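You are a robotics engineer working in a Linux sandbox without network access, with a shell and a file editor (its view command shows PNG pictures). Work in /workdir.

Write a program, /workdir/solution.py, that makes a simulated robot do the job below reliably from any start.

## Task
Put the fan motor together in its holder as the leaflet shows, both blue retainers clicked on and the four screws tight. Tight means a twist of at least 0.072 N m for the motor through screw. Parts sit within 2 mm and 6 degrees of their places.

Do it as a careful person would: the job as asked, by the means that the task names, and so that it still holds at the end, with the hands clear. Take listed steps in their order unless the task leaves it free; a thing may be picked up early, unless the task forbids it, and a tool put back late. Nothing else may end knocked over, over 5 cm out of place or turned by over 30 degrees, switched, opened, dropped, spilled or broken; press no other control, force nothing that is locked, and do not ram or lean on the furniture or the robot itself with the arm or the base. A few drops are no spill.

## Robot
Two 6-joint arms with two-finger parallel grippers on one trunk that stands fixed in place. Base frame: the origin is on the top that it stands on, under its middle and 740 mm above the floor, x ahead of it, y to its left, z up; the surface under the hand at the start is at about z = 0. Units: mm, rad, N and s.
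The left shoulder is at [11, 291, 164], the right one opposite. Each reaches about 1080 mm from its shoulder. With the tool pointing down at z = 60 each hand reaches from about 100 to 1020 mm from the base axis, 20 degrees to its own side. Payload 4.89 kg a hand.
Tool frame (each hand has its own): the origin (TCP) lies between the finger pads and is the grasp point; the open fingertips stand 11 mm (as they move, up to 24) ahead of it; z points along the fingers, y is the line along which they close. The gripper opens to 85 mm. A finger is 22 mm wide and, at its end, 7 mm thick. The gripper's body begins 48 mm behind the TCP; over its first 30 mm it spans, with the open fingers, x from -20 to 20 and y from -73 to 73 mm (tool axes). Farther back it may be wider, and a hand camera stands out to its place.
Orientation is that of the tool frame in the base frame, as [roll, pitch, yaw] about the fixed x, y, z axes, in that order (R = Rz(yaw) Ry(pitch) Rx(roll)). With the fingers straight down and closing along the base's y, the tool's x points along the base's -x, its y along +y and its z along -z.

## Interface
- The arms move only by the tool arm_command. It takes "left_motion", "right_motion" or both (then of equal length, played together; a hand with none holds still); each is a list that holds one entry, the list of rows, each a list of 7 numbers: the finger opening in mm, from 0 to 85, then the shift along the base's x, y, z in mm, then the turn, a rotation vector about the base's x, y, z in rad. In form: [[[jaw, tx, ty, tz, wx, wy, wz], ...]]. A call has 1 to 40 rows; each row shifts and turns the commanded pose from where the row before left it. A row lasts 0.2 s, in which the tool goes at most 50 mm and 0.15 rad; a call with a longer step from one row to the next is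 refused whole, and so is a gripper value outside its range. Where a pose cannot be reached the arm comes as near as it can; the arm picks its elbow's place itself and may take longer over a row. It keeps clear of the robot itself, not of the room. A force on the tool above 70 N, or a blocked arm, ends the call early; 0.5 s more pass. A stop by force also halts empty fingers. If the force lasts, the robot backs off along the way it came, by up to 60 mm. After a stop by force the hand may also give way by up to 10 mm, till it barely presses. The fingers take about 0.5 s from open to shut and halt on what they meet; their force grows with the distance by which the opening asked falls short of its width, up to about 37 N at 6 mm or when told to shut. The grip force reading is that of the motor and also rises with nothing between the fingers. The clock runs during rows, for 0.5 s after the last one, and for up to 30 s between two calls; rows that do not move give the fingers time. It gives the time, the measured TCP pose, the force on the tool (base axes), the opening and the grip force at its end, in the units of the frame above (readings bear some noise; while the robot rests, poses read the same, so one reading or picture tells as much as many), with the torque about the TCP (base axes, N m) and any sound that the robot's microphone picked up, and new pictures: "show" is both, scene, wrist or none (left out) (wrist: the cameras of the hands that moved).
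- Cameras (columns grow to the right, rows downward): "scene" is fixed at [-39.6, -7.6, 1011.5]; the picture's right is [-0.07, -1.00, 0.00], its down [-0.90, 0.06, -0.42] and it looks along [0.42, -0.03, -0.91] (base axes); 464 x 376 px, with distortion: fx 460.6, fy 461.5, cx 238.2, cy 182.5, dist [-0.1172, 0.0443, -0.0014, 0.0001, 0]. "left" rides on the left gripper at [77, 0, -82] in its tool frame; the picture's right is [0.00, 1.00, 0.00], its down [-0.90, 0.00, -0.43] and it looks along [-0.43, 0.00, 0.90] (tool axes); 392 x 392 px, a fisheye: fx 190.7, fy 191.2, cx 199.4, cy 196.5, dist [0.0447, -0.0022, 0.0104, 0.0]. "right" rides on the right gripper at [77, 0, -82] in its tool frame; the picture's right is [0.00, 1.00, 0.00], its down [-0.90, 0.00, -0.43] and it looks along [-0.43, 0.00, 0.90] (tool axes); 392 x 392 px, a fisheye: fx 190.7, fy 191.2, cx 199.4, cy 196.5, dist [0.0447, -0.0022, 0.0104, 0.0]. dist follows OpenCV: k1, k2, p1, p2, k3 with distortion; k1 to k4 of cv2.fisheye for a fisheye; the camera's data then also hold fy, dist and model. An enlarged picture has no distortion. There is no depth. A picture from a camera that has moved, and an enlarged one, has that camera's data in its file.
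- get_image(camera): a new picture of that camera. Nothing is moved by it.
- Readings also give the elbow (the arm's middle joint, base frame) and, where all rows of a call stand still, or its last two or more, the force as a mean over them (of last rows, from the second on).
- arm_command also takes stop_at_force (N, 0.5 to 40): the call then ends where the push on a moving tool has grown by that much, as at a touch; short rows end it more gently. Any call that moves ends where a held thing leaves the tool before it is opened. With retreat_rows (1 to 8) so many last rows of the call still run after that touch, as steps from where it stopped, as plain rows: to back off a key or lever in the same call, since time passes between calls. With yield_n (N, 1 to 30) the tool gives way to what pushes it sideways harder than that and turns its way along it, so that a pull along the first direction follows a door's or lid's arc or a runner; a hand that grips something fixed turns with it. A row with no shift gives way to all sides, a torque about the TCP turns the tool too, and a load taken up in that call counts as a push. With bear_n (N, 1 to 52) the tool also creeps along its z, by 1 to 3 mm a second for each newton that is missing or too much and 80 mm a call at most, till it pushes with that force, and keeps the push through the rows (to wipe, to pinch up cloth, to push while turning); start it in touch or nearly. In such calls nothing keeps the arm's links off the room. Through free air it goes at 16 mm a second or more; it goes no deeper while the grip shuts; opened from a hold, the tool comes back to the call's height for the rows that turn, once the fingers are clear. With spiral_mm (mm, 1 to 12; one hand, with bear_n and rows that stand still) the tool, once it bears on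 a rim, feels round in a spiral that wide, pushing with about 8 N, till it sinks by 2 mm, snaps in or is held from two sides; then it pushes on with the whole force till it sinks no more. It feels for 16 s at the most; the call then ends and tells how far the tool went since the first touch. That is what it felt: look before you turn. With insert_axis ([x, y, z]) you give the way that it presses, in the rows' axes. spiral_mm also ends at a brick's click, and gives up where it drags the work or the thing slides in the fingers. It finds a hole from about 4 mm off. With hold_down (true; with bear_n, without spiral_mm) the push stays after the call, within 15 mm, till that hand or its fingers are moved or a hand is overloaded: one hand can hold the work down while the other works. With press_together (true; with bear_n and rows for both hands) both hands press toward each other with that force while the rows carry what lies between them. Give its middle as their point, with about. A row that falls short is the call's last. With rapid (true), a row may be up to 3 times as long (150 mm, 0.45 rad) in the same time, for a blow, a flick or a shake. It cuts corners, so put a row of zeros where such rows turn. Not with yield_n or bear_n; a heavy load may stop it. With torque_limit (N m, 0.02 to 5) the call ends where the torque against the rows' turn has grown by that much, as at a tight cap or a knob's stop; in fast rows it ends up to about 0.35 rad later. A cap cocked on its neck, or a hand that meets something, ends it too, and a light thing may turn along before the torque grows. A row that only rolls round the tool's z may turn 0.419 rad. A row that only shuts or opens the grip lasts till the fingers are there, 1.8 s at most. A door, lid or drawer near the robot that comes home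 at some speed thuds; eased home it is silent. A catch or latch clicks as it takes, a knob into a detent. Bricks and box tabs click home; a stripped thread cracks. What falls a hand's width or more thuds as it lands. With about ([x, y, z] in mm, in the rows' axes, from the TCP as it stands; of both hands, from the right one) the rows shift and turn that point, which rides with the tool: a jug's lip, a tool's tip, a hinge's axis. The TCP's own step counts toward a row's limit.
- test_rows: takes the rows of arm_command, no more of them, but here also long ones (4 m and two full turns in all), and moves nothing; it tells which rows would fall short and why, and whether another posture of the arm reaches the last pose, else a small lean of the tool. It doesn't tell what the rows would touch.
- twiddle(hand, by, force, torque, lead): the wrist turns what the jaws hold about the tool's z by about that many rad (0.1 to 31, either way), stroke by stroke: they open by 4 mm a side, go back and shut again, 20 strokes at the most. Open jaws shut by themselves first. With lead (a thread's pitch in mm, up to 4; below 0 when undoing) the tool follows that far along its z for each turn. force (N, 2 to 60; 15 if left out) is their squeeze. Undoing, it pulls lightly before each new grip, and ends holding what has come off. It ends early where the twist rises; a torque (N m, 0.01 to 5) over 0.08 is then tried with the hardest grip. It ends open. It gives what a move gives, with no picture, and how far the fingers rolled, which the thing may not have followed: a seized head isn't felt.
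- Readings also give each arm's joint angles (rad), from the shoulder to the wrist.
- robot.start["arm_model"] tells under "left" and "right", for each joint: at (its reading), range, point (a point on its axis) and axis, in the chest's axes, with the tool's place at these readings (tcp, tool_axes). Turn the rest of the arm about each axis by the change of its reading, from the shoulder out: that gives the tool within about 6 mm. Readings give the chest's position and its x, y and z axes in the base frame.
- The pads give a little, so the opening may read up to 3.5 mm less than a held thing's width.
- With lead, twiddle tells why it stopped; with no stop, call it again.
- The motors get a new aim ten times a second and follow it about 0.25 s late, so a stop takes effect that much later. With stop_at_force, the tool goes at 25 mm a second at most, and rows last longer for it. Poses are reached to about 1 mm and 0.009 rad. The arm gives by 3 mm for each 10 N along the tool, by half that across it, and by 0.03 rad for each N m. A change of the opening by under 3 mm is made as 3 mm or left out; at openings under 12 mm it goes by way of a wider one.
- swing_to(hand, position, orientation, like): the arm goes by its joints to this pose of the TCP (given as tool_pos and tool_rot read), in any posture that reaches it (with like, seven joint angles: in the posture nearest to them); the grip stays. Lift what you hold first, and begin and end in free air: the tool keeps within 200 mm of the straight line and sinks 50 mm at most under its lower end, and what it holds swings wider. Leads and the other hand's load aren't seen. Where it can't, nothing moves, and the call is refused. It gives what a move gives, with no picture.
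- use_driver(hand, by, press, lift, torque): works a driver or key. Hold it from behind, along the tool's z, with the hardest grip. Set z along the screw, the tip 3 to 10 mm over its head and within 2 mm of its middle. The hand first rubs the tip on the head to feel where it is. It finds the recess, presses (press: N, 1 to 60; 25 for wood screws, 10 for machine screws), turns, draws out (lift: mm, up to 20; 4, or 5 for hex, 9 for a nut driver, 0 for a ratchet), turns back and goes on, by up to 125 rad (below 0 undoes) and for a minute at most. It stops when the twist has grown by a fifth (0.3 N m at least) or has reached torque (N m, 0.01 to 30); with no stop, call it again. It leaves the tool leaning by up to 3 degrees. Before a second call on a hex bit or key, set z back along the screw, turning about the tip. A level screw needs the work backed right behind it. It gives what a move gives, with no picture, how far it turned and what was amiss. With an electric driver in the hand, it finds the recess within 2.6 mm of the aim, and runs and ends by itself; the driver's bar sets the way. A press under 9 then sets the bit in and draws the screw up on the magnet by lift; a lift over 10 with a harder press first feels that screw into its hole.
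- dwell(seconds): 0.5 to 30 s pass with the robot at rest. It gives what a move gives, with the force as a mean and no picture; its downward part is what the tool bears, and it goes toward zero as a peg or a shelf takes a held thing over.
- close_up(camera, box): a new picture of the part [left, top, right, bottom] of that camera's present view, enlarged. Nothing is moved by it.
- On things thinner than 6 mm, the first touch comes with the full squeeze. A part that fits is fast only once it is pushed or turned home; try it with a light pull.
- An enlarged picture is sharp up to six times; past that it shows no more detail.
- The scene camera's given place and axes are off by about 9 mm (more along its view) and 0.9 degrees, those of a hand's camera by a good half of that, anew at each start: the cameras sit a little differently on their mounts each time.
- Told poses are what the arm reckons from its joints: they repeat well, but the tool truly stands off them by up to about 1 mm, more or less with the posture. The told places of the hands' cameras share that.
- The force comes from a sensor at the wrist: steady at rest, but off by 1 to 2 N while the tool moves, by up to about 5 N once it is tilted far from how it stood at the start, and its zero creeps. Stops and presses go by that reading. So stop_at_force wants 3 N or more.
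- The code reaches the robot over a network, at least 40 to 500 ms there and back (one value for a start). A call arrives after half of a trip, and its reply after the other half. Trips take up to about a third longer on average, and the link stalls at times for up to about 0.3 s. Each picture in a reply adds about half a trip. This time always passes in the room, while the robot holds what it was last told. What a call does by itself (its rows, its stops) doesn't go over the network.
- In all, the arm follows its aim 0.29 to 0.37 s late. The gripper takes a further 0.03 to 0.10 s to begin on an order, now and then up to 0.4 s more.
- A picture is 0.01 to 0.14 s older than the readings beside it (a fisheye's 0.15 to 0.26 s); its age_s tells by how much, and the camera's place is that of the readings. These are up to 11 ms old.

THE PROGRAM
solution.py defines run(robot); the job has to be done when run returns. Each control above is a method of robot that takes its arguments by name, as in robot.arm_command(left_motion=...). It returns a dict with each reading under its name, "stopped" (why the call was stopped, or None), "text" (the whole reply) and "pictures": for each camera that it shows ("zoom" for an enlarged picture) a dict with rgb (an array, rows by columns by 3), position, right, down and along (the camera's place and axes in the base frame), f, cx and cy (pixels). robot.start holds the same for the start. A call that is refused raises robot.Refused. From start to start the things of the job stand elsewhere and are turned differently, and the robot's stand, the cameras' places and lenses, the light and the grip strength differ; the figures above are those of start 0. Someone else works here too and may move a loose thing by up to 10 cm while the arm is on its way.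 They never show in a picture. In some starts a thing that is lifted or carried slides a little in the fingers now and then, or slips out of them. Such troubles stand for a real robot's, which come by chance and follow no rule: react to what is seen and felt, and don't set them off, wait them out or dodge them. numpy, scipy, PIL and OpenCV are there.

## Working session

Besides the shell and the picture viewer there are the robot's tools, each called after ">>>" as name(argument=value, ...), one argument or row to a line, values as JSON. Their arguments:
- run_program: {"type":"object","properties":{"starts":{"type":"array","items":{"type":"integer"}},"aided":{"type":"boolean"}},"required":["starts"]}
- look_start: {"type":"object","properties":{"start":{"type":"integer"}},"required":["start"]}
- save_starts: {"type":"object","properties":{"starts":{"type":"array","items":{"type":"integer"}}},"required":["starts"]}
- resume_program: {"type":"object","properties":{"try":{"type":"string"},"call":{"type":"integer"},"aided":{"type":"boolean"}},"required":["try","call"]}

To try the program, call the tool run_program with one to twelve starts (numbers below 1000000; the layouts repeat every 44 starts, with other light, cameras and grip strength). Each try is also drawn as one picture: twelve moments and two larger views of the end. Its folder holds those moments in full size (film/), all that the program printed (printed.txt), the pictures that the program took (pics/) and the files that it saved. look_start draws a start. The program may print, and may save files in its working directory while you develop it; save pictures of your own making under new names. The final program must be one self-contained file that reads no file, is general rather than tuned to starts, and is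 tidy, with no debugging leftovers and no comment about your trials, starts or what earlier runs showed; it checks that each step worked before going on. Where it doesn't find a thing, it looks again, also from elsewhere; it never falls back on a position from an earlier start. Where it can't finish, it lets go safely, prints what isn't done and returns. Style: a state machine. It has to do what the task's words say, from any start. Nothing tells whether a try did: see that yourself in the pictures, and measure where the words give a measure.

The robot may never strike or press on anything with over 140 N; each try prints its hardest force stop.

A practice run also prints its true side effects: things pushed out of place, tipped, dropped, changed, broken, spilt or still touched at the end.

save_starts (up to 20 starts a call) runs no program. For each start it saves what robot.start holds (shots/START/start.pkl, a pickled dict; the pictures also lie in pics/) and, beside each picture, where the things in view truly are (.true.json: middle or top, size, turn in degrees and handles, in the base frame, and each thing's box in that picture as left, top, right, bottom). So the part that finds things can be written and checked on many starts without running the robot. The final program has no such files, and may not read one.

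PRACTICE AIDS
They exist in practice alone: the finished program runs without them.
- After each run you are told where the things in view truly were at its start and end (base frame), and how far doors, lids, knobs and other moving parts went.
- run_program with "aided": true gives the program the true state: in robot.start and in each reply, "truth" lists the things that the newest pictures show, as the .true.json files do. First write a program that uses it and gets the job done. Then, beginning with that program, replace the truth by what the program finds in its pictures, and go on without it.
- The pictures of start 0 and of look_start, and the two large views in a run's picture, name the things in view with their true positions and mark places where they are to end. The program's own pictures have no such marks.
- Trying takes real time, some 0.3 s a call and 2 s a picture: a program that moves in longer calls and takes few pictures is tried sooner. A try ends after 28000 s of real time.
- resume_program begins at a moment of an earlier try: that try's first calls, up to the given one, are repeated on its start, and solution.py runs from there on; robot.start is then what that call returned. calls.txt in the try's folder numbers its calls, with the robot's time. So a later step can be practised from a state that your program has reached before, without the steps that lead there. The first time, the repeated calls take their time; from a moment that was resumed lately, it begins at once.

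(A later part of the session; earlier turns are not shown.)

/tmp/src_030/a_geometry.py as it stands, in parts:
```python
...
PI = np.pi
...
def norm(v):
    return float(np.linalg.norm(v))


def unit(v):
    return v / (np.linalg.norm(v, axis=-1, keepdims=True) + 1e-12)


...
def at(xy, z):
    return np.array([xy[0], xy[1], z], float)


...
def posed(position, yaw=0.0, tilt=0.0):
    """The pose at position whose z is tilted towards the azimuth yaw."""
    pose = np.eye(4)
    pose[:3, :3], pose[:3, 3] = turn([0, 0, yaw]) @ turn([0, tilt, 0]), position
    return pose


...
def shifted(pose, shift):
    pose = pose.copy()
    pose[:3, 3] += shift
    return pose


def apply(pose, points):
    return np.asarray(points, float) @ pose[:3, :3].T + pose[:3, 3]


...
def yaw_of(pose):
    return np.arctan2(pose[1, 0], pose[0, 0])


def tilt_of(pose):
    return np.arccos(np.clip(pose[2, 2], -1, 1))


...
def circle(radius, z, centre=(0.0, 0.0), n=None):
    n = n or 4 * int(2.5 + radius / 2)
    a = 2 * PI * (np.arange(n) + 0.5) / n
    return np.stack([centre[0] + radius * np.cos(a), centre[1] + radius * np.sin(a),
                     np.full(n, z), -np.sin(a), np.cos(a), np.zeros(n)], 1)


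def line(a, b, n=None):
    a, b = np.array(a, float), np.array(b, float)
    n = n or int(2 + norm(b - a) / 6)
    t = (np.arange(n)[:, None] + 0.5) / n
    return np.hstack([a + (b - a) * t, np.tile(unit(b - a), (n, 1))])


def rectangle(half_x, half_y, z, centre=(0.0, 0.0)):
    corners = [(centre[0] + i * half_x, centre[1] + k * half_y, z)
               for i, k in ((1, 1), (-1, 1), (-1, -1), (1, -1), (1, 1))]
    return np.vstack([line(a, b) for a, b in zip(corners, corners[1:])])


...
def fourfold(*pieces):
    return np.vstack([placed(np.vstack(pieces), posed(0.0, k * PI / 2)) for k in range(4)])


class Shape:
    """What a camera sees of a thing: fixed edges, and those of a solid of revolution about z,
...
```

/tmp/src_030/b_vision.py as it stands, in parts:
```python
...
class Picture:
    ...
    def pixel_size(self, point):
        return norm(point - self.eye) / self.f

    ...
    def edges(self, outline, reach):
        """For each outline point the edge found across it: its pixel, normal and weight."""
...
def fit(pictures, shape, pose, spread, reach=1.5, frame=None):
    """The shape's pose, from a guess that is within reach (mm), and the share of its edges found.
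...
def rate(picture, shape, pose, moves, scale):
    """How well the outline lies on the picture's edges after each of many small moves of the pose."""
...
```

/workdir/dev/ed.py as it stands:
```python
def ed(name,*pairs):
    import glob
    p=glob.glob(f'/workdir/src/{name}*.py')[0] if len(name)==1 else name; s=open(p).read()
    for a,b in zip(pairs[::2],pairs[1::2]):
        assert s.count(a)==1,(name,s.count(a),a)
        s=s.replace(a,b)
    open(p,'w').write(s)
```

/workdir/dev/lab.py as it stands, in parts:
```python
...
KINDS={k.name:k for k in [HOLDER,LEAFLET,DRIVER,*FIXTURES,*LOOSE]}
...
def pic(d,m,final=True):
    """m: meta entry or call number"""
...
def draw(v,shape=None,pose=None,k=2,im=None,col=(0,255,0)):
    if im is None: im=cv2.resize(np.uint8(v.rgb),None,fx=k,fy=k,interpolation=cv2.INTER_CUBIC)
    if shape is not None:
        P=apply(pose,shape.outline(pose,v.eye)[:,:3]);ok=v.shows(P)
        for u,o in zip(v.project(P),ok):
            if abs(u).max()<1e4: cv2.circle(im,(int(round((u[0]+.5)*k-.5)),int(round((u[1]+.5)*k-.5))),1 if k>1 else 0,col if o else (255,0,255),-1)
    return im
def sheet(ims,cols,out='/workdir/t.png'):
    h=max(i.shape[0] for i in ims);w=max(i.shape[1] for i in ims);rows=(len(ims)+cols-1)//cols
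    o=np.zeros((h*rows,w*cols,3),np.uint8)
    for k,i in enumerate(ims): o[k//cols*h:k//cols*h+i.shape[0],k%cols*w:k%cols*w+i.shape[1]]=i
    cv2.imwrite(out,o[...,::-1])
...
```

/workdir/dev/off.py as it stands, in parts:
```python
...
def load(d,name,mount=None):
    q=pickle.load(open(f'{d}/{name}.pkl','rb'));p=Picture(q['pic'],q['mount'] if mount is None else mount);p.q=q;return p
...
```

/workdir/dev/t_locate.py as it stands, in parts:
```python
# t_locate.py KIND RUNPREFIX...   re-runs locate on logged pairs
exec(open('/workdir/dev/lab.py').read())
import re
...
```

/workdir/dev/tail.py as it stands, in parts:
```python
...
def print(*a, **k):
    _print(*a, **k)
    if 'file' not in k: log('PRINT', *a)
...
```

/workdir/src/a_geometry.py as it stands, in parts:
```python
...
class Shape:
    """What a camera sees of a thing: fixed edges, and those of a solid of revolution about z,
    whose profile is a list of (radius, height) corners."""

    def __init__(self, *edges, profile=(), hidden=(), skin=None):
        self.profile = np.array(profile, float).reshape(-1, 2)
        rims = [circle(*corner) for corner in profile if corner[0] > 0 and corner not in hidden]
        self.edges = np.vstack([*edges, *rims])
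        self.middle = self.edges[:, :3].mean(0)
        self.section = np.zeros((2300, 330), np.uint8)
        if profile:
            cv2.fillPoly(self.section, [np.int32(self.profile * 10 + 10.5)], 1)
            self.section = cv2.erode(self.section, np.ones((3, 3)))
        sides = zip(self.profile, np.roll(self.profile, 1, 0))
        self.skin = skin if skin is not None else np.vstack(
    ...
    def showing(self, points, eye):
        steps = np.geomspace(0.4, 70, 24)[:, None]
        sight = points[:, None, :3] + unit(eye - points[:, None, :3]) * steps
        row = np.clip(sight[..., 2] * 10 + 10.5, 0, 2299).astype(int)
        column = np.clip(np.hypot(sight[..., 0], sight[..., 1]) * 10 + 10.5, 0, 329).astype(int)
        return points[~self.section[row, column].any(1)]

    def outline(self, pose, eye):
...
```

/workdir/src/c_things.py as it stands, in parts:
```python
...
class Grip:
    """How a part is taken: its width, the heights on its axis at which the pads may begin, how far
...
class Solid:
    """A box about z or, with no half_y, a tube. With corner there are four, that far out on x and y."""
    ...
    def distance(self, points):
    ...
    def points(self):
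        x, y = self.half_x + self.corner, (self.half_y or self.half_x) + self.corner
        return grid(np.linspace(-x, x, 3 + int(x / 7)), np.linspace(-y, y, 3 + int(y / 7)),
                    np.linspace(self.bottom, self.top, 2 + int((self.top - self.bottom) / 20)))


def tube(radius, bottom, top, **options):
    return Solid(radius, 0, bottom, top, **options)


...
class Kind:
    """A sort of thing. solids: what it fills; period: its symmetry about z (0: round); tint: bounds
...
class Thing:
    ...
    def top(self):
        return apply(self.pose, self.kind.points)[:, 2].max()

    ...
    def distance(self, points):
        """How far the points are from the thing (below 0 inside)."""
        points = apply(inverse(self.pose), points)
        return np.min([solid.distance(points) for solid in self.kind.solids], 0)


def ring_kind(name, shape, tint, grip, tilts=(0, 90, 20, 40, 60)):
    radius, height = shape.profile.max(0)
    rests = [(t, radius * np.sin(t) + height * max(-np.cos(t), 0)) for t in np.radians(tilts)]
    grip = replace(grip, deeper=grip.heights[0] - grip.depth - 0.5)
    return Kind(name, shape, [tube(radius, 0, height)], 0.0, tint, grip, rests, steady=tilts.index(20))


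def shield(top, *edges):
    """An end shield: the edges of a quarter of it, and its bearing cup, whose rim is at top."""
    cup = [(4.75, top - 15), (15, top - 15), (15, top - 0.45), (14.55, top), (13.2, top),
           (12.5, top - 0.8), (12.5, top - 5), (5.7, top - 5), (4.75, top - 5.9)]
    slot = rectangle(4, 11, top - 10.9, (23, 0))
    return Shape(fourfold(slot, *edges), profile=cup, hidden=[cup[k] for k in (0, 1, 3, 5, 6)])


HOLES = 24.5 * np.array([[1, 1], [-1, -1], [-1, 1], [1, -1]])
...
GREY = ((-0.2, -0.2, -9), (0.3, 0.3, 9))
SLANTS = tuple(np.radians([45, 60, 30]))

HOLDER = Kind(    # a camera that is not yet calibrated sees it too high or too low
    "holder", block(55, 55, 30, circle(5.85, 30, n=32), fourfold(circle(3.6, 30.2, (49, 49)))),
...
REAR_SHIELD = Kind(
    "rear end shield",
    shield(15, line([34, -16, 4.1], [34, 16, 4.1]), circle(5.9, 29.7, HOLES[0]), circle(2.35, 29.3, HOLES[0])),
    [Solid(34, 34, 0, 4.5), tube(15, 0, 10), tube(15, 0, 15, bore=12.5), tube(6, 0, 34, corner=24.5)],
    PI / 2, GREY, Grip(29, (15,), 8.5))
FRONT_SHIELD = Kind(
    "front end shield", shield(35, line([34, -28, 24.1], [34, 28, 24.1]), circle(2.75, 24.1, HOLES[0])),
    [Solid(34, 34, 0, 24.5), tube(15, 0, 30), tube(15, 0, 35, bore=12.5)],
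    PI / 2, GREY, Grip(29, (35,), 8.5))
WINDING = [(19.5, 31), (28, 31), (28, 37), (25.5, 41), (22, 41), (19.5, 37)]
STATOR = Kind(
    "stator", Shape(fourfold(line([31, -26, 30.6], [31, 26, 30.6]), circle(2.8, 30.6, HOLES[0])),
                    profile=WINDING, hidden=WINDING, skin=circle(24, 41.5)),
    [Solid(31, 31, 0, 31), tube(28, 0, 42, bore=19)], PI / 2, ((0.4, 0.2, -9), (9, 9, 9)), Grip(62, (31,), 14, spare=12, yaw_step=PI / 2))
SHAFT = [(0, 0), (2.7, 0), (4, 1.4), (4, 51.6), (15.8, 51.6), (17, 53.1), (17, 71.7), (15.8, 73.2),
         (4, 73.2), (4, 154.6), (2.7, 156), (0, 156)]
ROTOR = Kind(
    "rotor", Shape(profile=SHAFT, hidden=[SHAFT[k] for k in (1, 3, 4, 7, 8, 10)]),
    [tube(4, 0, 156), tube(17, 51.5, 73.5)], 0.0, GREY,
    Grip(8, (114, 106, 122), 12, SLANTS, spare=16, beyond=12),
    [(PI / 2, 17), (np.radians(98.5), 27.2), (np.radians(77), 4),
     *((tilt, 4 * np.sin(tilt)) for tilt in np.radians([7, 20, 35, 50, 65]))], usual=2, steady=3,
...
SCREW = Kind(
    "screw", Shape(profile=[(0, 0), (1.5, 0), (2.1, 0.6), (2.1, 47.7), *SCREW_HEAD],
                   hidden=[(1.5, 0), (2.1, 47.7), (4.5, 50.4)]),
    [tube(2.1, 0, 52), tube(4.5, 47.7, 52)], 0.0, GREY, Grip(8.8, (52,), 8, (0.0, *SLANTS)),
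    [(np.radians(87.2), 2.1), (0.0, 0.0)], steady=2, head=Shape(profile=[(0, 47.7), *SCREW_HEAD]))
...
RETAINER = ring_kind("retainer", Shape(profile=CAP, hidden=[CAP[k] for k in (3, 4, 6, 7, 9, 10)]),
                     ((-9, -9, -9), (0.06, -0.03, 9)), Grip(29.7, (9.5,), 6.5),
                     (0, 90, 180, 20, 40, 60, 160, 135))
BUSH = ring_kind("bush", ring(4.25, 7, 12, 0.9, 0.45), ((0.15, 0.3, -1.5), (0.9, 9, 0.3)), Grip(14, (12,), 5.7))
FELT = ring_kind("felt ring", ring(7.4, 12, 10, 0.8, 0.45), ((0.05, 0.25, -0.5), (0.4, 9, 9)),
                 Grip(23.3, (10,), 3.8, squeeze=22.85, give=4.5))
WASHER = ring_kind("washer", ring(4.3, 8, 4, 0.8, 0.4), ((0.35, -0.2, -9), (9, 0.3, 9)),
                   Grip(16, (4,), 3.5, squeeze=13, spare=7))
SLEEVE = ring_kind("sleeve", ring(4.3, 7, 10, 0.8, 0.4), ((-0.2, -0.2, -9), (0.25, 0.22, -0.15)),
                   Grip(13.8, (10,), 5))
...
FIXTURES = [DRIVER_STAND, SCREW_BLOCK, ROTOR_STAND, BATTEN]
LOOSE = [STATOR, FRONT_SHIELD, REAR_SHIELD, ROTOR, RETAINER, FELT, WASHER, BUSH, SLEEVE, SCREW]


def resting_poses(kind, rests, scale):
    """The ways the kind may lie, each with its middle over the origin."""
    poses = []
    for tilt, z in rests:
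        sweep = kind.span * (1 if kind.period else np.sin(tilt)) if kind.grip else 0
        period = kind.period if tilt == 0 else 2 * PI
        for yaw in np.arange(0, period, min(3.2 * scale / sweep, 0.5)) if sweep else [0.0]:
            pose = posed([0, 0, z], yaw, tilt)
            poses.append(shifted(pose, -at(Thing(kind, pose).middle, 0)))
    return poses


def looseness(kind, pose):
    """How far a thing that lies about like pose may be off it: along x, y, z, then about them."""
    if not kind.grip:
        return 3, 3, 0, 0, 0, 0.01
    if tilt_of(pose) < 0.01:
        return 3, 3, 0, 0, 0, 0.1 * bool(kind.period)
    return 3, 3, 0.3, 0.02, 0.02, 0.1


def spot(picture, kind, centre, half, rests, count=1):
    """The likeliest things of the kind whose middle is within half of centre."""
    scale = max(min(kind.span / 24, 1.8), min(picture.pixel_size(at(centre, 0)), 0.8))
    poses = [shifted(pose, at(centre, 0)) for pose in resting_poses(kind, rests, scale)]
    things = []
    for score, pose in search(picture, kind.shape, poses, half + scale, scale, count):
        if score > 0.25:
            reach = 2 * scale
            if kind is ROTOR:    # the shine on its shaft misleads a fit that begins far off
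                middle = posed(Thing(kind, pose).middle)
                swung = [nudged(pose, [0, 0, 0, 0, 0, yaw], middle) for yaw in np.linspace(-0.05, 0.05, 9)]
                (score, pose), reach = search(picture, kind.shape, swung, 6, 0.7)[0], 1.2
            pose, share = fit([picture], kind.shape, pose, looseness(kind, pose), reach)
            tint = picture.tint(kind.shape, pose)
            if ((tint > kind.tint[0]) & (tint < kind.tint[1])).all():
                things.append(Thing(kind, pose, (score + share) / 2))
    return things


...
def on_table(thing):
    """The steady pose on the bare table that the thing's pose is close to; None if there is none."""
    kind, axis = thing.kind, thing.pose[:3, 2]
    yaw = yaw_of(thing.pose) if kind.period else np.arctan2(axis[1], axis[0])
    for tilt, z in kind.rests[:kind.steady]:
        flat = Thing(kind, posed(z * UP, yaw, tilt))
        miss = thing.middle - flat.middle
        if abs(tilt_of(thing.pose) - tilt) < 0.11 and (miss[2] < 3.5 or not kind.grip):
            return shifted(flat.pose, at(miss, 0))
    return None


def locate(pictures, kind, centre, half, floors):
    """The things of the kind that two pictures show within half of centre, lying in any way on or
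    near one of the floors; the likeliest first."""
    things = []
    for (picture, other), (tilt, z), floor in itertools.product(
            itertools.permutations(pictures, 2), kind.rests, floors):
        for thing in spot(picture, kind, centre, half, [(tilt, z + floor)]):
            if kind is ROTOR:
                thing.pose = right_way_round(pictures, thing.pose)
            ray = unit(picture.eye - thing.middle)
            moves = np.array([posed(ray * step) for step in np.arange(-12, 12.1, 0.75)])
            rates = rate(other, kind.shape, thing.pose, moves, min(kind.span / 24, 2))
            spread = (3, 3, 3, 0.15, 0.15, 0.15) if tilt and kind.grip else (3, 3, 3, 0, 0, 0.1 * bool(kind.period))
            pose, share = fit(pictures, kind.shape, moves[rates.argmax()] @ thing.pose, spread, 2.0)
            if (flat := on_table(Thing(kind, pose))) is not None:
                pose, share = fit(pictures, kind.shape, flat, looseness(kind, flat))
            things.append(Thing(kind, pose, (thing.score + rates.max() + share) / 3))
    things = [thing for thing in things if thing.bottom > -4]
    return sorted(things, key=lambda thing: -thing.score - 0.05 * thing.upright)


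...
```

View /workdir/t.png

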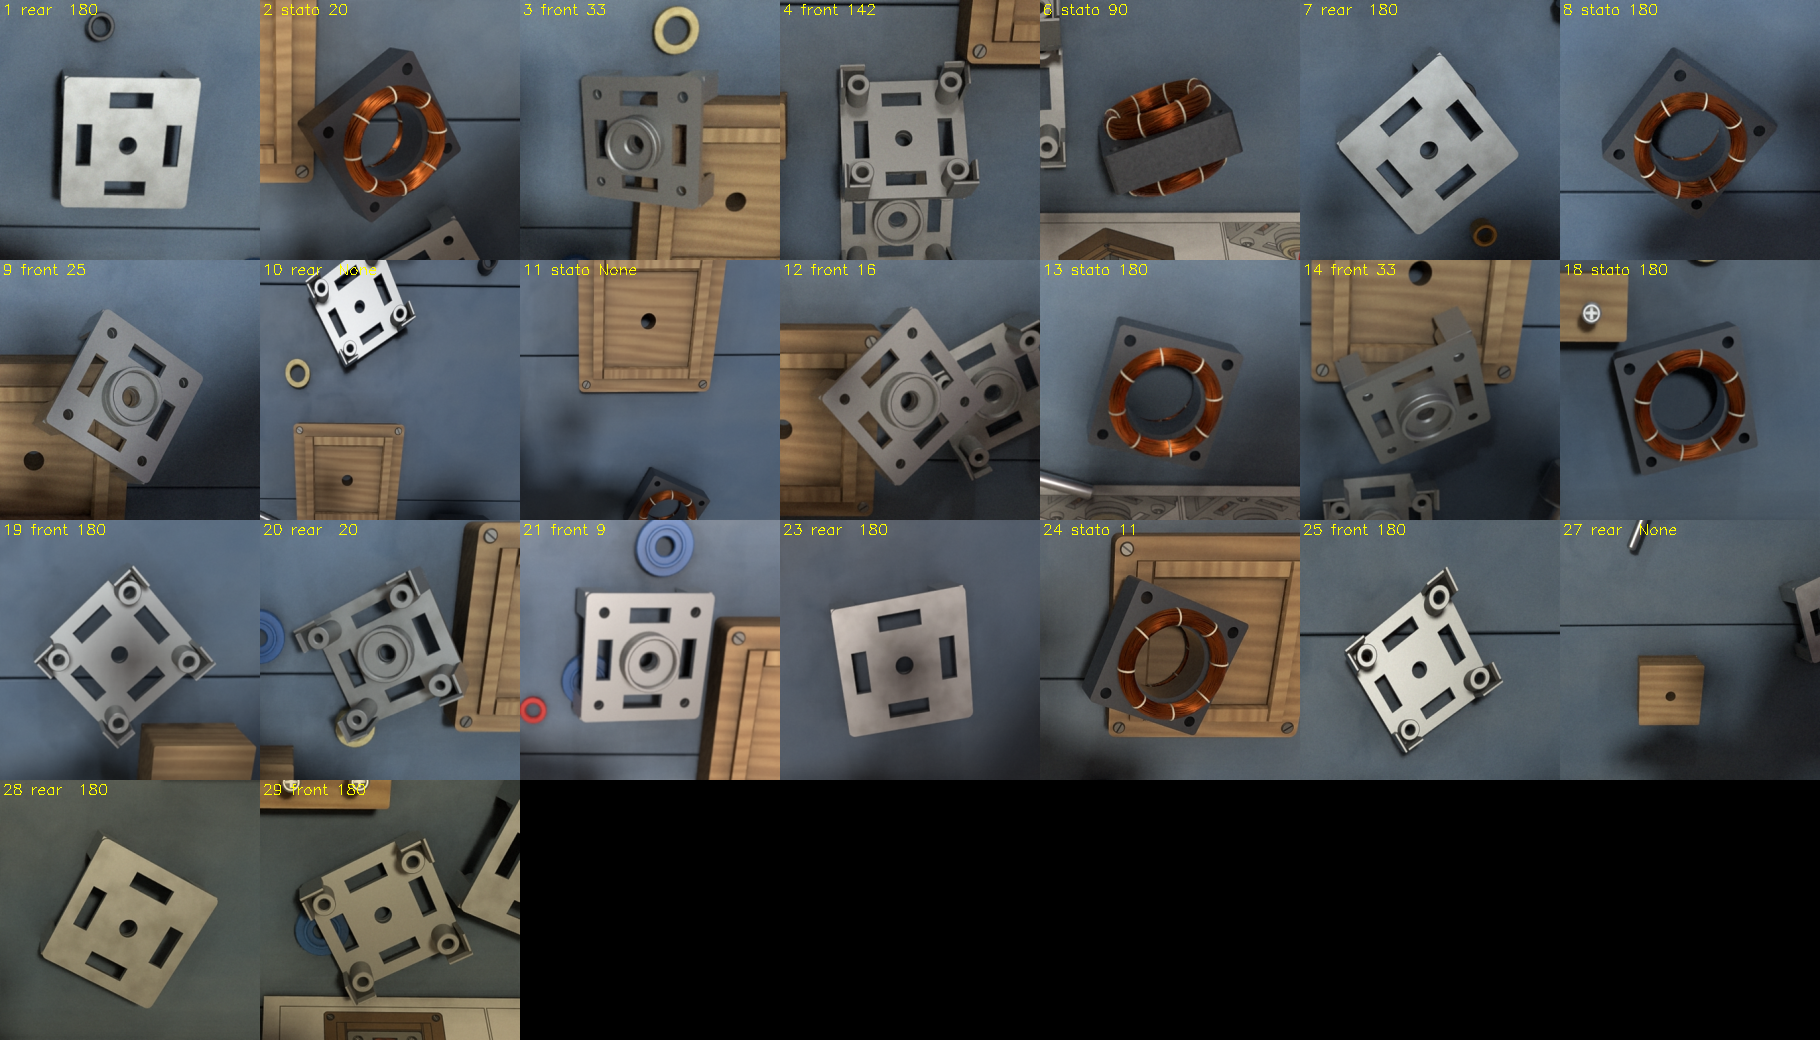

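```bash
cd /workdir && export OMP_NUM_THREADS=1 && cat > /tmp/e2.py <<'EOF'
exec(open('/workdir/dev/ed.py').read())
ed('a', '''    whose profile is a list of (radius, height) corners."""

    def __init__(self, *edges, profile=(), hidden=(), skin=None):
        self.profile = np.array(profile, float).reshape(-1, 2)
''', '''    whose profile is a list of (radius, height) corners. That solid and the plate hide edges."""

    def __init__(self, *edges, profile=(), hidden=(), skin=None, plate=None):
        self.profile, self.plate = np.array(profile, float).reshape(-1, 2), plate
''', '''        return points[~self.section[row, column].any(1)]
''', '''        covered = self.section[row, column] > 0
        if self.plate:
            covered |= self.plate.distance(sight) < -0.1
        return points[~covered.any(1)]
''')
ed('c', '''def ring_kind(name, shape, tint, grip, tilts=(0, 90, 20, 40, 60)):
    radius, height = shape.profile.max(0)
    rests = [(t, radius * np.sin(t) + height * max(-np.cos(t), 0)) for t in np.radians(tilts)]
    grip = replace(grip, deeper=grip.heights[0] - grip.depth - 0.5)
    return Kind(name, shape, [tube(radius, 0, height)], 0.0, tint, grip, rests, steady=tilts.index(20))


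def shield(top, *edges):
    """An end shield: the edges of a quarter of it, and its bearing cup, whose rim is at top."""
    cup = [(4.75, top - 15), (15, top - 15), (15, top - 0.45), (14.55, top), (13.2, top),
           (12.5, top - 0.8), (12.5, top - 5), (5.7, top - 5), (4.75, top - 5.9)]
    slot = rectangle(4, 11, top - 10.9, (23, 0))
    return Shape(fourfold(slot, *edges), profile=cup, hidden=[cup[k] for k in (0, 1, 3, 5, 6)])
''', '''def tilted(radius, height, tilts):
    """The rests, and how many are steady, of a part that may lie at these tilts (degrees)."""
    rests = [(t, radius * np.sin(t) + height * max(-np.cos(t), 0)) for t in np.radians(tilts)]
    return {"rests": rests, "steady": tilts.index(20)}


def ring_kind(name, shape, tint, grip, tilts=(0, 90, 20, 40, 60)):
    radius, height = shape.profile.max(0)
    grip = replace(grip, deeper=grip.heights[0] - grip.depth - 0.5)
    return Kind(name, shape, [tube(radius, 0, height)], 0.0, tint, grip, **tilted(radius, height, tilts))


def shield(top, *edges, plate=None):
    """An end shield: the edges of a quarter of it, and its bearing cup, whose rim is at top."""
    cup = [(4.75, top - 14.5), (15, top - 14.5), (15, top - 0.45), (14.55, top), (13.2, top),
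           (12.5, top - 0.8), (12.5, top - 5), (5.7, top - 5), (4.75, top - 5.9)]
    slot = rectangle(4, 11, top - 10.9, (23, 0))
    hidden = [cup[k] for k in (1, 3, 5, 6)] + cup[:1] * (plate is None)
    return Shape(fourfold(slot, *edges), profile=cup, hidden=hidden, plate=plate)


def whole_shield(top, inner, outer, pillar, tab):
    """An end shield from any side, by the heights of its cup's rim, of its plate's faces and of
    the ends of its pillars and corner tabs."""
    rim = [(34, 33, outer), (34, 33, tab), (34, 21, tab), (34, 21, inner)]
    rim += [(x, -y, z) for x, y, z in rim[::-1]]
    return shield(top, *map(line, rim, rim[1:] + rim[:1]), rectangle(4, 11, top - 14.5, (23, 0)),
                  *(circle(radius, pillar, HOLES[0]) for radius in (5.8, 2.6)),
                  plate=Solid(34, 34, *sorted((inner, outer))))
''',
'''SLANTS = tuple(np.radians([45, 60, 30]))
''', '''SLANTS = tuple(np.radians([45, 60, 30]))
ANY_WAY_UP = (0, 90, 180, 20, 40, 60, 160, 135)
''',
'''    PI / 2, GREY, Grip(29, (15,), 8.5))''', '''    PI / 2, GREY, Grip(29, (15,), 8.5), **tilted(34, 34.5, ANY_WAY_UP))''',
'''    PI / 2, GREY, Grip(29, (35,), 8.5))''', '''    PI / 2, GREY, Grip(29, (35,), 8.5), **tilted(34, 35, ANY_WAY_UP))''',
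'''PI / 2, ((0.4, 0.2, -9), (9, 9, 9)), Grip(62, (31,), 14, spare=12, yaw_step=PI / 2))''',
'''PI / 2, ((0.4, 0.2, -9), (9, 9, 9)),
    Grip(62, (31,), 14, spare=12, yaw_step=PI / 2), **tilted(31, 42, (0, 90, 20, 40, 60)))''',
'''Grip(29.7, (9.5,), 6.5),
                     (0, 90, 180, 20, 40, 60, 160, 135))''', '''Grip(29.7, (9.5,), 6.5), ANY_WAY_UP)''',
'''LOOSE = [STATOR, FRONT_SHIELD, REAR_SHIELD, ROTOR, RETAINER, FELT, WASHER, BUSH, SLEEVE, SCREW]

''', '''LOOSE = [STATOR, FRONT_SHIELD, REAR_SHIELD, ROTOR, RETAINER, FELT, WASHER, BUSH, SLEEVE, SCREW]

COILS = [(r, 42 - z) for r, z in WINDING[:1:-1]] + WINDING[2:]
WHOLE_STATOR = Shape(
    fourfold(*(np.vstack([line([31, -28, z], [31, 28, z]), circle(2.8, z, HOLES[0])]) for z in (11.2, 30.8)),
             line([30.7, 30.7, 12], [30.7, 30.7, 30])),
    *(circle(27.5, z) for z in (10.5, 31.5)), profile=COILS, hidden=COILS,
    skin=np.vstack([circle(24, z) for z in (0.5, 41.5)]), plate=Solid(31, 31, 11.2, 30.8))
# A square part that isn't upright shows other edges, and is taken across its flats to be righted.
FORMS = {kind.name: (kind, replace(kind, shape=shape, grip=Grip(width, (height,), 18, (), spare=14, give=10)))
         for kind, shape, width, height in ((REAR_SHIELD, whole_shield(15, 4.1, 0.5, 29.7, 34.5), 70, 2.3),
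                                            (FRONT_SHIELD, whole_shield(35, 20.5, 24.1, 5, 0), 70, 22.3),
                                            (STATOR, WHOLE_STATOR, 65, 21))}


def form(kind, tilt):
    return FORMS.get(kind.name, (kind, kind))[int(tilt > 0.05)]

''',
'''        period = kind.period if tilt == 0 else 2 * PI
        for yaw in np.arange(0, period, min(3.2 * scale / sweep, 0.5)) if sweep else [0.0]:
            pose = posed([0, 0, z], yaw, tilt)
            poses.append(shifted(pose, -at(Thing(kind, pose).middle, 0)))
''', '''        period = kind.period if tilt in (0, PI) else 2 * PI
        step = min(3.2 * scale / sweep, 0.5) if sweep else 0
        leaning = kind.period and step and not np.isclose(np.sin(2 * tilt), 0)
        spins = np.arange(0, kind.period - step / 2, step) if leaning else [0.0]
        for yaw, spin in itertools.product(np.arange(0, period, step) if step else [0.0], spins):
            pose = posed([0, 0, z], yaw, tilt) @ posed(0.0, spin)
            poses.append(shifted(pose, -at(Thing(kind, pose).middle, 0)))
''',
'''    return 3, 3, 0.3, 0.02, 0.02, 0.1
''', '''    return (3, 3, 3, 0.15, 0.15, 0.15) if kind.period else (3, 3, 0.3, 0.02, 0.02, 0.1)
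''',
'''    scale = max(min(kind.span / 24, 1.8), min(picture.pixel_size(at(centre, 0)), 0.8))
''', '''    kind = form(kind, rests[0][0])
    coarsest = 3.0 if kind.grip and not kind.grip.angles else min(kind.span / 24, 1.8)
    scale = max(coarsest, min(picture.pixel_size(at(centre, 0)), 0.8))
''',
'''    yaw = yaw_of(thing.pose) if kind.period else np.arctan2(axis[1], axis[0])
''', '''    yaw = yaw_of(thing.pose) if kind.period and abs(axis[2]) > 0.5 else np.arctan2(axis[1], axis[0])
''',
'''            ray = unit(picture.eye - thing.middle)
''', '''            ray, shape = unit(picture.eye - thing.middle), thing.kind.shape
''',
'''rate(other, kind.shape, thing.pose''', '''rate(other, shape, thing.pose''',
'''fit(pictures, kind.shape, moves[rates''', '''fit(pictures, shape, moves[rates''',
'''fit(pictures, kind.shape, flat, looseness(kind, flat))
            things.append(Thing(kind, pose, (thing.score + rates.max() + share) / 3))
    things = [thing for thing in things if thing.bottom > -4]
''', '''fit(pictures, shape, flat, looseness(kind, flat))
            if apply(pose, shape.edges[:, :3])[:, 2].min() > -4:
                things.append(Thing(form(kind, tilt_of(pose)), pose, (thing.score + rates.max() + share) / 3))
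''')
EOF
python /tmp/e2.py; cat > dev/t_topple.py <<'EOF'
exec(open('/workdir/dev/lab.py').read())
cases=pickle.load(open('/workdir/dev/topple_cases.pkl','rb'))
mode=sys.argv[1];sel=[int(a) for a in sys.argv[2:]]
ims=[]
for k,(d,name,t,wide,close) in enumerate(cases):
    if not t or len(close)<2 or sel and k not in sel: continue
    kind=KINDS[name];P=[pic(d,n) for n in (close[:2] if mode=='c' else wide)];t0=time.time()
    if len(P)<2: continue
    c=np.array(t[0])
    r=locate(P,kind,c+[5,-4,0],15,[0] if c[2]<45 else [20,40]) if mode=='c' else locate(P,kind,P[0].m['point'],55,[0,20,40])
    print(k,name[:5],t,'|',['%.2f t%.0f d%.0f'%(x.score,np.degrees(tilt_of(x.pose)),norm(x.middle-c)) for x in r[:4]],'%.0fs'%(time.time()-t0),flush=True)
    if r and (t[2] or sel):
        im=cv2.resize(draw(P[0],r[0].kind.shape,r[0].pose,k=2),(380,380),interpolation=cv2.INTER_AREA);cv2.putText(im,str(k),(2,14),0,.5,(255,255,0));ims.append(im)
sheet(ims,5)
EOF
python dev/t_topple.py c
```

```text
0 rear  ([187.0, -6.0, 17.0], 11.0, 0) | ['0.72 t0 d0', '0.70 t0 d0', '0.37 t179 d2', '0.33 t177 d1'] 6s
1 rear  ([290.0, -205.0, 17.0], 180.0, 180) | ['0.29 t20 d23', '0.26 t15 d23', '0.26 t41 d22', '0.19 t54 d29'] 6s
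2 stato ([351.0, 65.0, 28.0], 125.0, 20) | ['0.84 t20 d1', '0.48 t18 d6', '0.34 t0 d8', '0.32 t0 d3'] 2s
3 front ([283.0, -81.0, 33.0], -175.0, 33) | ['0.44 t33 d1', '0.44 t33 d1', '0.44 t33 d1', '0.42 t33 d1'] 6s
4 front ([364.0, -109.0, 26.0], 2.0, 142) | ['0.58 t143 d1', '0.58 t143 d1', '0.27 t0 d9', '0.26 t0 d9'] 6s
5 rear  ([419.0, -107.0, 17.0], 2.0, 0) | ['0.61 t0 d0', '0.61 t0 d0'] 6s
6 stato ([437.0, -22.0, 31.0], 116.0, 90) | ['0.60 t90 d1', '0.22 t0 d8', '0.26 t28 d9'] 2s
8 stato ([506.0, 327.0, 21.0], 55.0, 180) | ['0.81 t0 d1', '0.80 t0 d1', '0.45 t12 d5', '0.42 t12 d2'] 2s
9 front ([283.0, 23.0, 35.0], 149.0, 25) | ['0.70 t25 d0', '0.65 t25 d0', '0.57 t20 d3', '0.55 t24 d1'] 6s
12 front ([300.0, 91.0, 40.0], 41.0, 16) | ['0.58 t16 d1', '0.57 t12 d7', '0.53 t16 d1', '0.42 t0 d11'] 6s
13 stato ([481.0, 147.0, 21.0], 167.0, 180) | ['0.71 t0 d1', '0.70 t0 d1', '0.43 t11 d5', '0.40 t11 d3'] 2s
14 front ([383.0, 79.0, 33.0], 115.0, 33) | ['0.47 t33 d1', '0.42 t33 d1', '0.36 t33 d1', '0.33 t27 d1'] 5s
17 stato ([310.0, -97.0, 56.0], 121.0, 0) | ['0.72 t0 d1', '0.69 t0 d1', '0.66 t0 d1', '0.56 t0 d1'] 3s
18 stato ([405.0, -191.0, 21.0], 105.0, 180) | ['0.83 t0 d0', '0.79 t0 d0', '0.68 t0 d0', '0.62 t0 d0'] 2s
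20 rear  ([282.0, -174.0, 32.0], -153.0, 20) | ['0.59 t20 d1', '0.58 t20 d1', '0.31 t0 d4', '0.28 t0 d5'] 6s
21 front ([283.0, -122.0, 23.0], 179.0, 9) | ['0.59 t0 d1', '0.58 t0 d1', '0.52 t8 d2', '0.36 t172 d2'] 6s
22 rear  ([440.0, 328.0, 17.0], -129.0, 0) | ['0.74 t0 d1', '0.72 t0 d1', '0.24 t156 d12'] 6s
23 rear  ([261.0, 163.0, 17.0], 10.0, 180) | ['0.71 t180 d1', '0.67 t180 d1', '0.28 t15 d24', '0.27 t15 d23'] 6s
24 stato ([321.0, -56.0, 55.0], 159.0, 11) | ['0.68 t11 d1', '0.52 t0 d2', '0.51 t0 d7', '0.49 t0 d5'] 3s
25 front ([171.0, 58.0, 18.0], 35.0, 180) | ['0.64 t180 d1', '0.64 t180 d1', '0.49 t180 d1', '0.34 t0 d1'] 6s
26 rear  ([419.0, 215.0, 57.0], -25.0, 0) | ['0.73 t0 d1', '0.72 t0 d1', '0.55 t0 d1', '0.54 t0 d1'] 12s
28 rear  ([453.0, -95.0, 17.0], -116.0, 180) | ['0.63 t177 d2', '0.61 t177 d2', '0.21 t19 d21', '0.21 t35 d28'] 6s
29 front ([484.0, -169.0, 18.0], 27.0, 180) | ['0.60 t180 d1', '0.56 t180 d1', '0.30 t0 d2', '0.29 t0 d2'] 6s
30 stato ([43.0, -69.0, 21.0], -151.0, 0) | ['0.77 t0 d2', '0.76 t0 d2', '0.35 t19 d9', '0.34 t19 d7'] 2s
```

View /workdir/t.png

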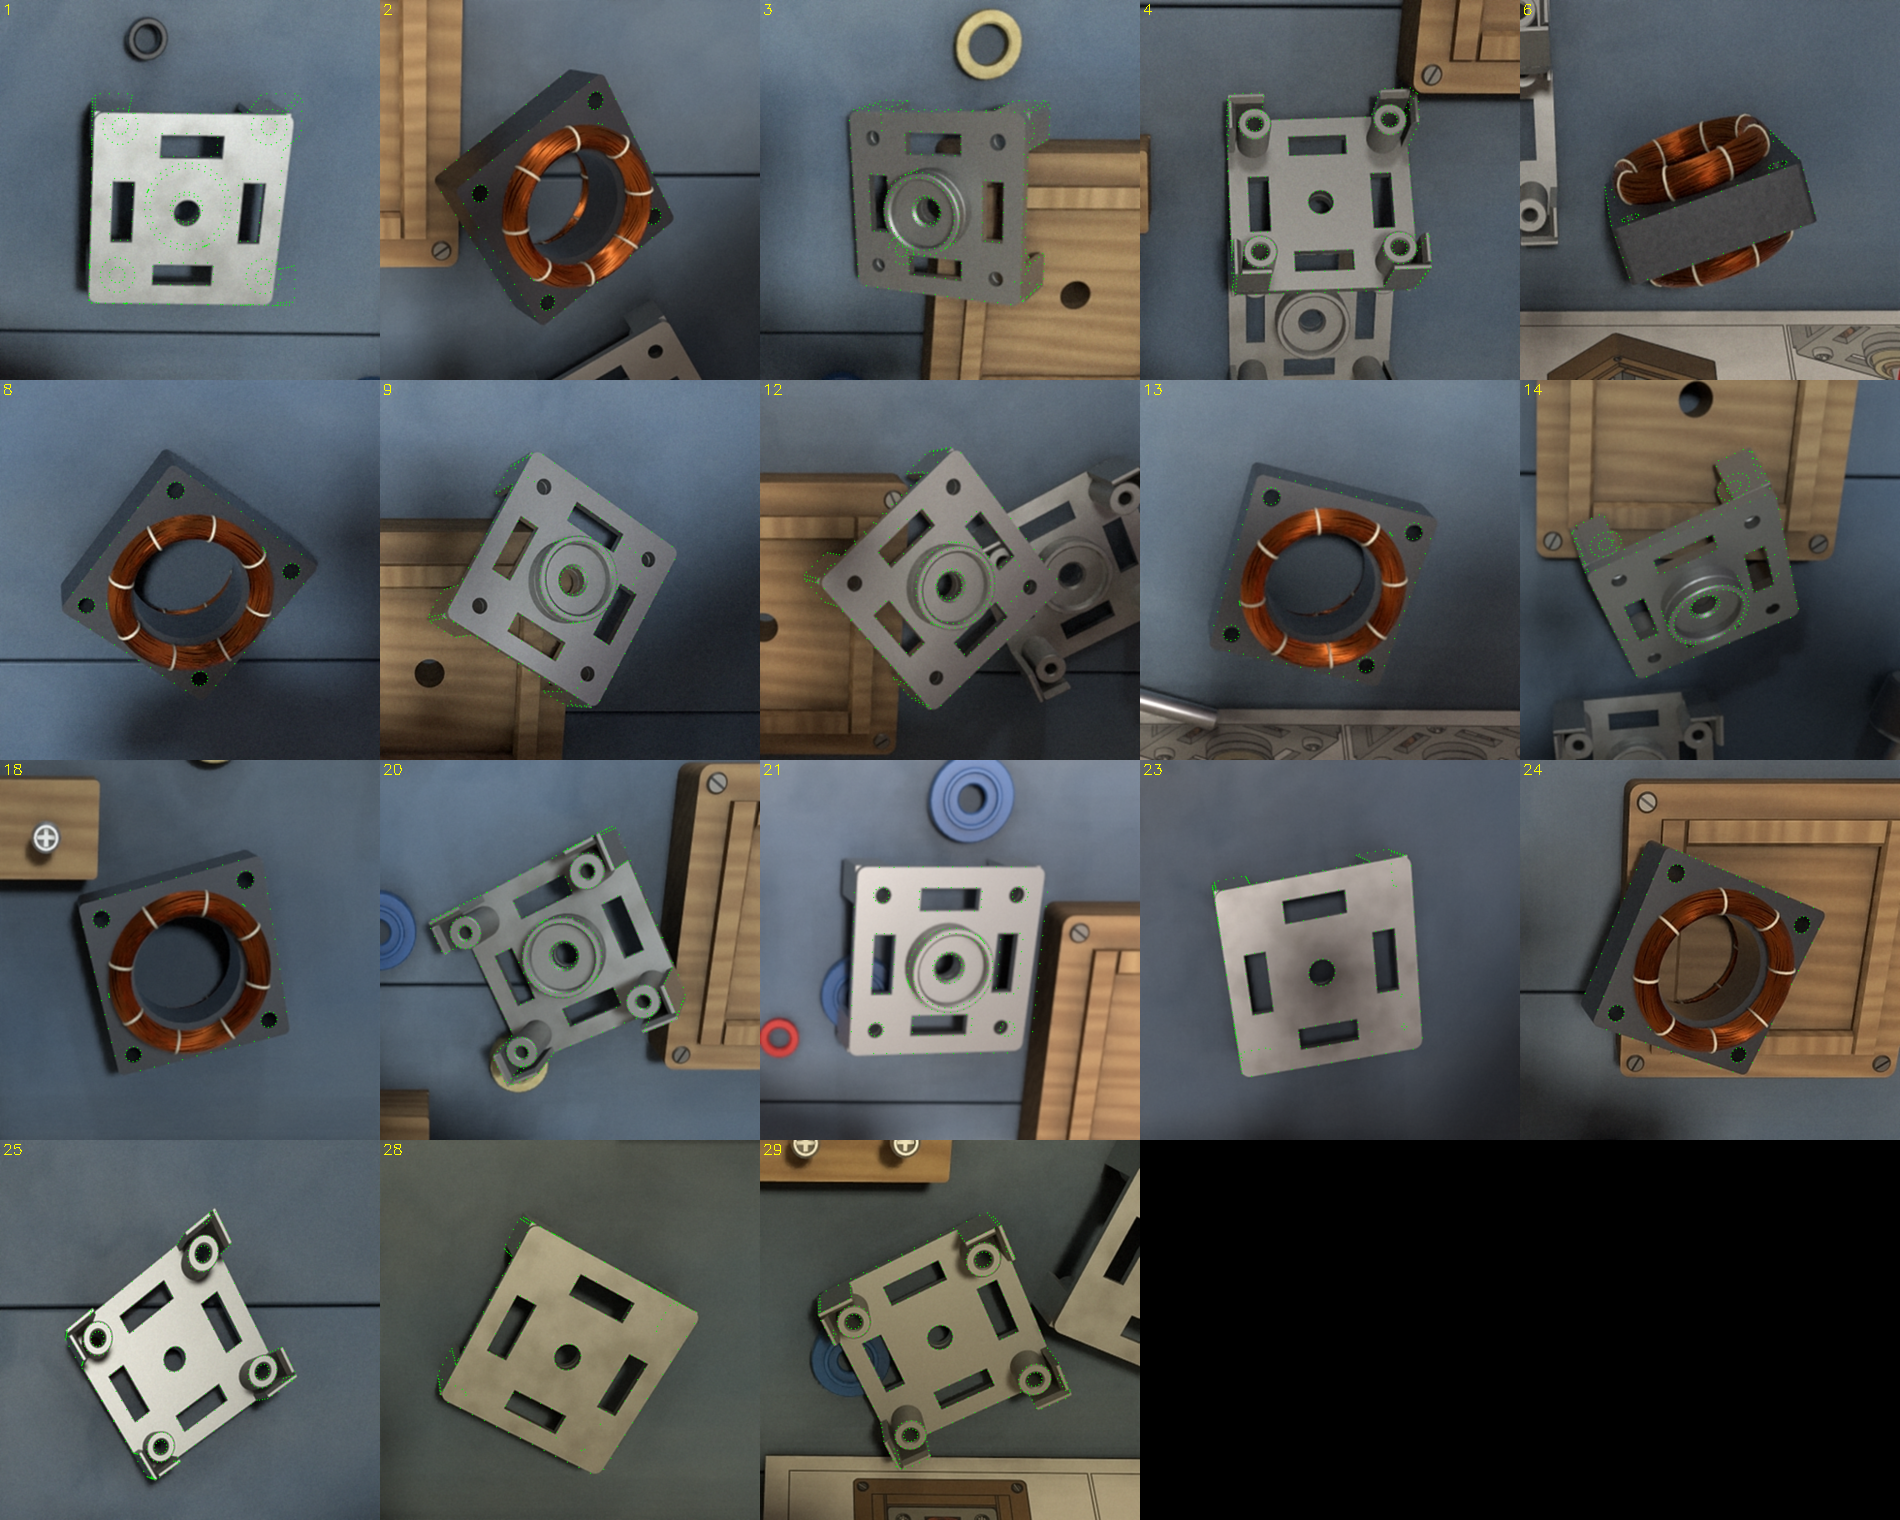

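```bash
cd /workdir && export OMP_NUM_THREADS=1 && cat > /tmp/e3.py <<'EOF'
exec(open('/workdir/dev/ed.py').read())
ed('a', '''That solid and the plate hide edges."""

    def __init__(self, *edges, profile=(), hidden=(), skin=None, plate=None):
        self.profile, self.plate = np.array(profile, float).reshape(-1, 2), plate
''', '''That solid and the covers hide edges."""

    def __init__(self, *edges, profile=(), hidden=(), skin=None, covers=()):
        self.profile, self.covers = np.array(profile, float).reshape(-1, 2), covers
''', '''        if self.plate:
            covered |= self.plate.distance(sight) < -0.1
''', '''        for solid in self.covers:
            covered |= solid.distance(sight) < -0.1
''')
ed('c', '''def shield(top, *edges, plate=None):''', '''def shield(top, *edges, **options):''',
'''    hidden = [cup[k] for k in (1, 3, 5, 6)] + cup[:1] * (plate is None)
    return Shape(fourfold(slot, *edges), profile=cup, hidden=hidden, plate=plate)
''', '''    return Shape(fourfold(slot, *edges), profile=cup, hidden=[cup[k] for k in (0, 1, 3, 5, 6)], **options)
''',
'''    return shield(top, *map(line, rim, rim[1:] + rim[:1]), rectangle(4, 11, top - 14.5, (23, 0)),
                  *(circle(radius, pillar, HOLES[0]) for radius in (5.8, 2.6)),
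                  plate=Solid(34, 34, *sorted((inner, outer))))
''', '''    covers = [Solid(34, 34, *sorted((inner, outer))), Solid(6.5, 6.5, *sorted((inner, pillar)), corner=27.5)]
    return shield(top, *map(line, rim, rim[1:] + rim[:1]), rectangle(4, 11, top - 14.5, (23, 0)),
                  circle(4.75, top - 14.5, n=4), *(circle(radius, pillar, HOLES[0]) for radius in (5.8, 2.6)),
                  skin=np.vstack([circle(17, inner), circle(17, outer)]), covers=covers)
''', '''plate=Solid(31, 31, 11.2, 30.8))''', '''covers=[Solid(31, 31, 11.2, 30.8)])''')
EOF
python /tmp/e3.py; sed -i 's/circle(4.75, top - 14.5, n=4)/circle(4.75, top - 14.5)[:4]/' src/c_things.py; (python dev/t_topple.py c > /tmp/c.txt &  python dev/t_topple.py w 1 2 3 4 6 9 12 14 20 21 23 24 25 28 29 > /tmp/w.txt; wait); cat /tmp/c.txt | grep -v ' 0) '; echo; cat /tmp/w.txt
```

```text
1 rear  ([290.0, -205.0, 17.0], 180.0, 180) | ['0.73 t180 d1', '0.72 t180 d1', '0.33 t90 d21', '0.32 t19 d14'] 9s
2 stato ([351.0, 65.0, 28.0], 125.0, 20) | ['0.84 t20 d1', '0.48 t18 d6', '0.34 t0 d8', '0.32 t0 d3'] 2s
3 front ([283.0, -81.0, 33.0], -175.0, 33) | ['0.51 t33 d1', '0.51 t33 d1', '0.50 t33 d1', '0.50 t33 d1'] 8s
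4 front ([364.0, -109.0, 26.0], 2.0, 142) | ['0.27 t0 d9', '0.26 t0 d9', '0.27 t178 d25', '0.17 t158 d21'] 9s
6 stato ([437.0, -22.0, 31.0], 116.0, 90) | ['0.60 t90 d1', '0.22 t0 d8', '0.26 t28 d9'] 2s
8 stato ([506.0, 327.0, 21.0], 55.0, 180) | ['0.81 t0 d1', '0.80 t0 d1', '0.45 t12 d5', '0.42 t12 d2'] 2s
9 front ([283.0, 23.0, 35.0], 149.0, 25) | ['0.74 t24 d0', '0.60 t19 d4', '0.45 t0 d5', '0.45 t0 d8'] 9s
12 front ([300.0, 91.0, 40.0], 41.0, 16) | ['0.63 t16 d1', '0.57 t10 d4', '0.42 t0 d11', '0.40 t0 d12'] 9s
13 stato ([481.0, 147.0, 21.0], 167.0, 180) | ['0.71 t0 d1', '0.70 t0 d1', '0.43 t11 d5', '0.40 t11 d3'] 2s
14 front ([383.0, 79.0, 33.0], 115.0, 33) | ['0.58 t33 d1', '0.58 t33 d1', '0.58 t33 d1', '0.53 t33 d1'] 9s
18 stato ([405.0, -191.0, 21.0], 105.0, 180) | ['0.83 t0 d0', '0.79 t0 d0', '0.68 t0 d0', '0.62 t0 d0'] 2s
20 rear  ([282.0, -174.0, 32.0], -153.0, 20) | ['0.57 t20 d1', '0.31 t0 d4', '0.28 t0 d5', '0.29 t176 d14'] 9s
21 front ([283.0, -122.0, 23.0], 179.0, 9) | ['0.59 t0 d1', '0.58 t0 d1', '0.54 t8 d2', '0.44 t172 d6'] 9s
23 rear  ([261.0, 163.0, 17.0], 10.0, 180) | ['0.81 t180 d1', '0.79 t180 d1', '0.76 t180 d1', '0.76 t180 d1'] 9s
24 stato ([321.0, -56.0, 55.0], 159.0, 11) | ['0.68 t11 d1', '0.52 t0 d2', '0.51 t0 d7', '0.49 t0 d5'] 3s
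25 front ([171.0, 58.0, 18.0], 35.0, 180) | ['0.57 t179 d1', '0.55 t179 d1', '0.50 t179 d1', '0.34 t0 d1'] 9s
28 rear  ([453.0, -95.0, 17.0], -116.0, 180) | ['0.74 t177 d2', '0.71 t177 d2', '0.67 t177 d2', '0.23 t57 d26'] 9s
29 front ([484.0, -169.0, 18.0], 27.0, 180) | ['0.30 t0 d2', '0.29 t0 d2', '0.31 t173 d3', '0.30 t168 d2'] 9s

1 rear  ([290.0, -205.0, 17.0], 180.0, 180) | ['0.51 t72 d134', '0.48 t72 d133', '0.35 t95 d127', '0.33 t90 d117'] 28s
2 stato ([351.0, 65.0, 28.0], 125.0, 20) | ['0.82 t20 d1', '0.77 t20 d1', '0.40 t0 d5', '0.36 t0 d6'] 5s
3 front ([283.0, -81.0, 33.0], -175.0, 33) | ['0.58 t33 d1', '0.56 t33 d1', '0.34 t0 d10', '0.33 t0 d11'] 27s
4 front ([364.0, -109.0, 26.0], 2.0, 142) | ['0.31 t0 d9', '0.35 t13 d2', '0.29 t0 d4', '0.29 t0 d4'] 28s
6 stato ([437.0, -22.0, 31.0], 116.0, 90) | [] 5s
9 front ([283.0, 23.0, 35.0], 149.0, 25) | ['0.75 t24 d0', '0.75 t24 d0', '0.73 t24 d0', '0.71 t24 d0'] 28s
12 front ([300.0, 91.0, 40.0], 41.0, 16) | ['0.70 t16 d0', '0.65 t16 d1', '0.60 t8 d3', '0.54 t0 d3'] 28s
14 front ([383.0, 79.0, 33.0], 115.0, 33) | ['0.60 t33 d1', '0.60 t33 d1', '0.57 t33 d1', '0.51 t33 d1'] 28s
20 rear  ([282.0, -174.0, 32.0], -153.0, 20) | ['0.33 t0 d3', '0.33 t0 d6', '0.37 t39 d6', '0.31 t0 d6'] 27s
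21 front ([283.0, -122.0, 23.0], 179.0, 9) | ['0.57 t0 d6', '0.57 t0 d1', '0.51 t0 d2', '0.50 t0 d2'] 27s
23 rear  ([261.0, 163.0, 17.0], 10.0, 180) | ['0.31 t14 d193', '0.29 t81 d127', '0.27 t39 d193', '0.25 t69 d119'] 27s
24 stato ([321.0, -56.0, 55.0], 159.0, 11) | ['0.68 t11 d1', '0.55 t0 d2', '0.55 t0 d2', '0.54 t0 d3'] 5s
25 front ([171.0, 58.0, 18.0], 35.0, 180) | ['0.32 t136 d145', '0.32 t136 d146', '0.31 t156 d143', '0.31 t158 d147'] 27s
28 rear  ([453.0, -95.0, 17.0], -116.0, 180) | ['0.31 t174 d24', '0.30 t22 d136', '0.28 t92 d55', '0.27 t39 d151'] 28s
29 front ([484.0, -169.0, 18.0], 27.0, 180) | ['0.37 t86 d90', '0.29 t0 d1', '0.33 t90 d86', '0.33 t137 d118'] 28s
```

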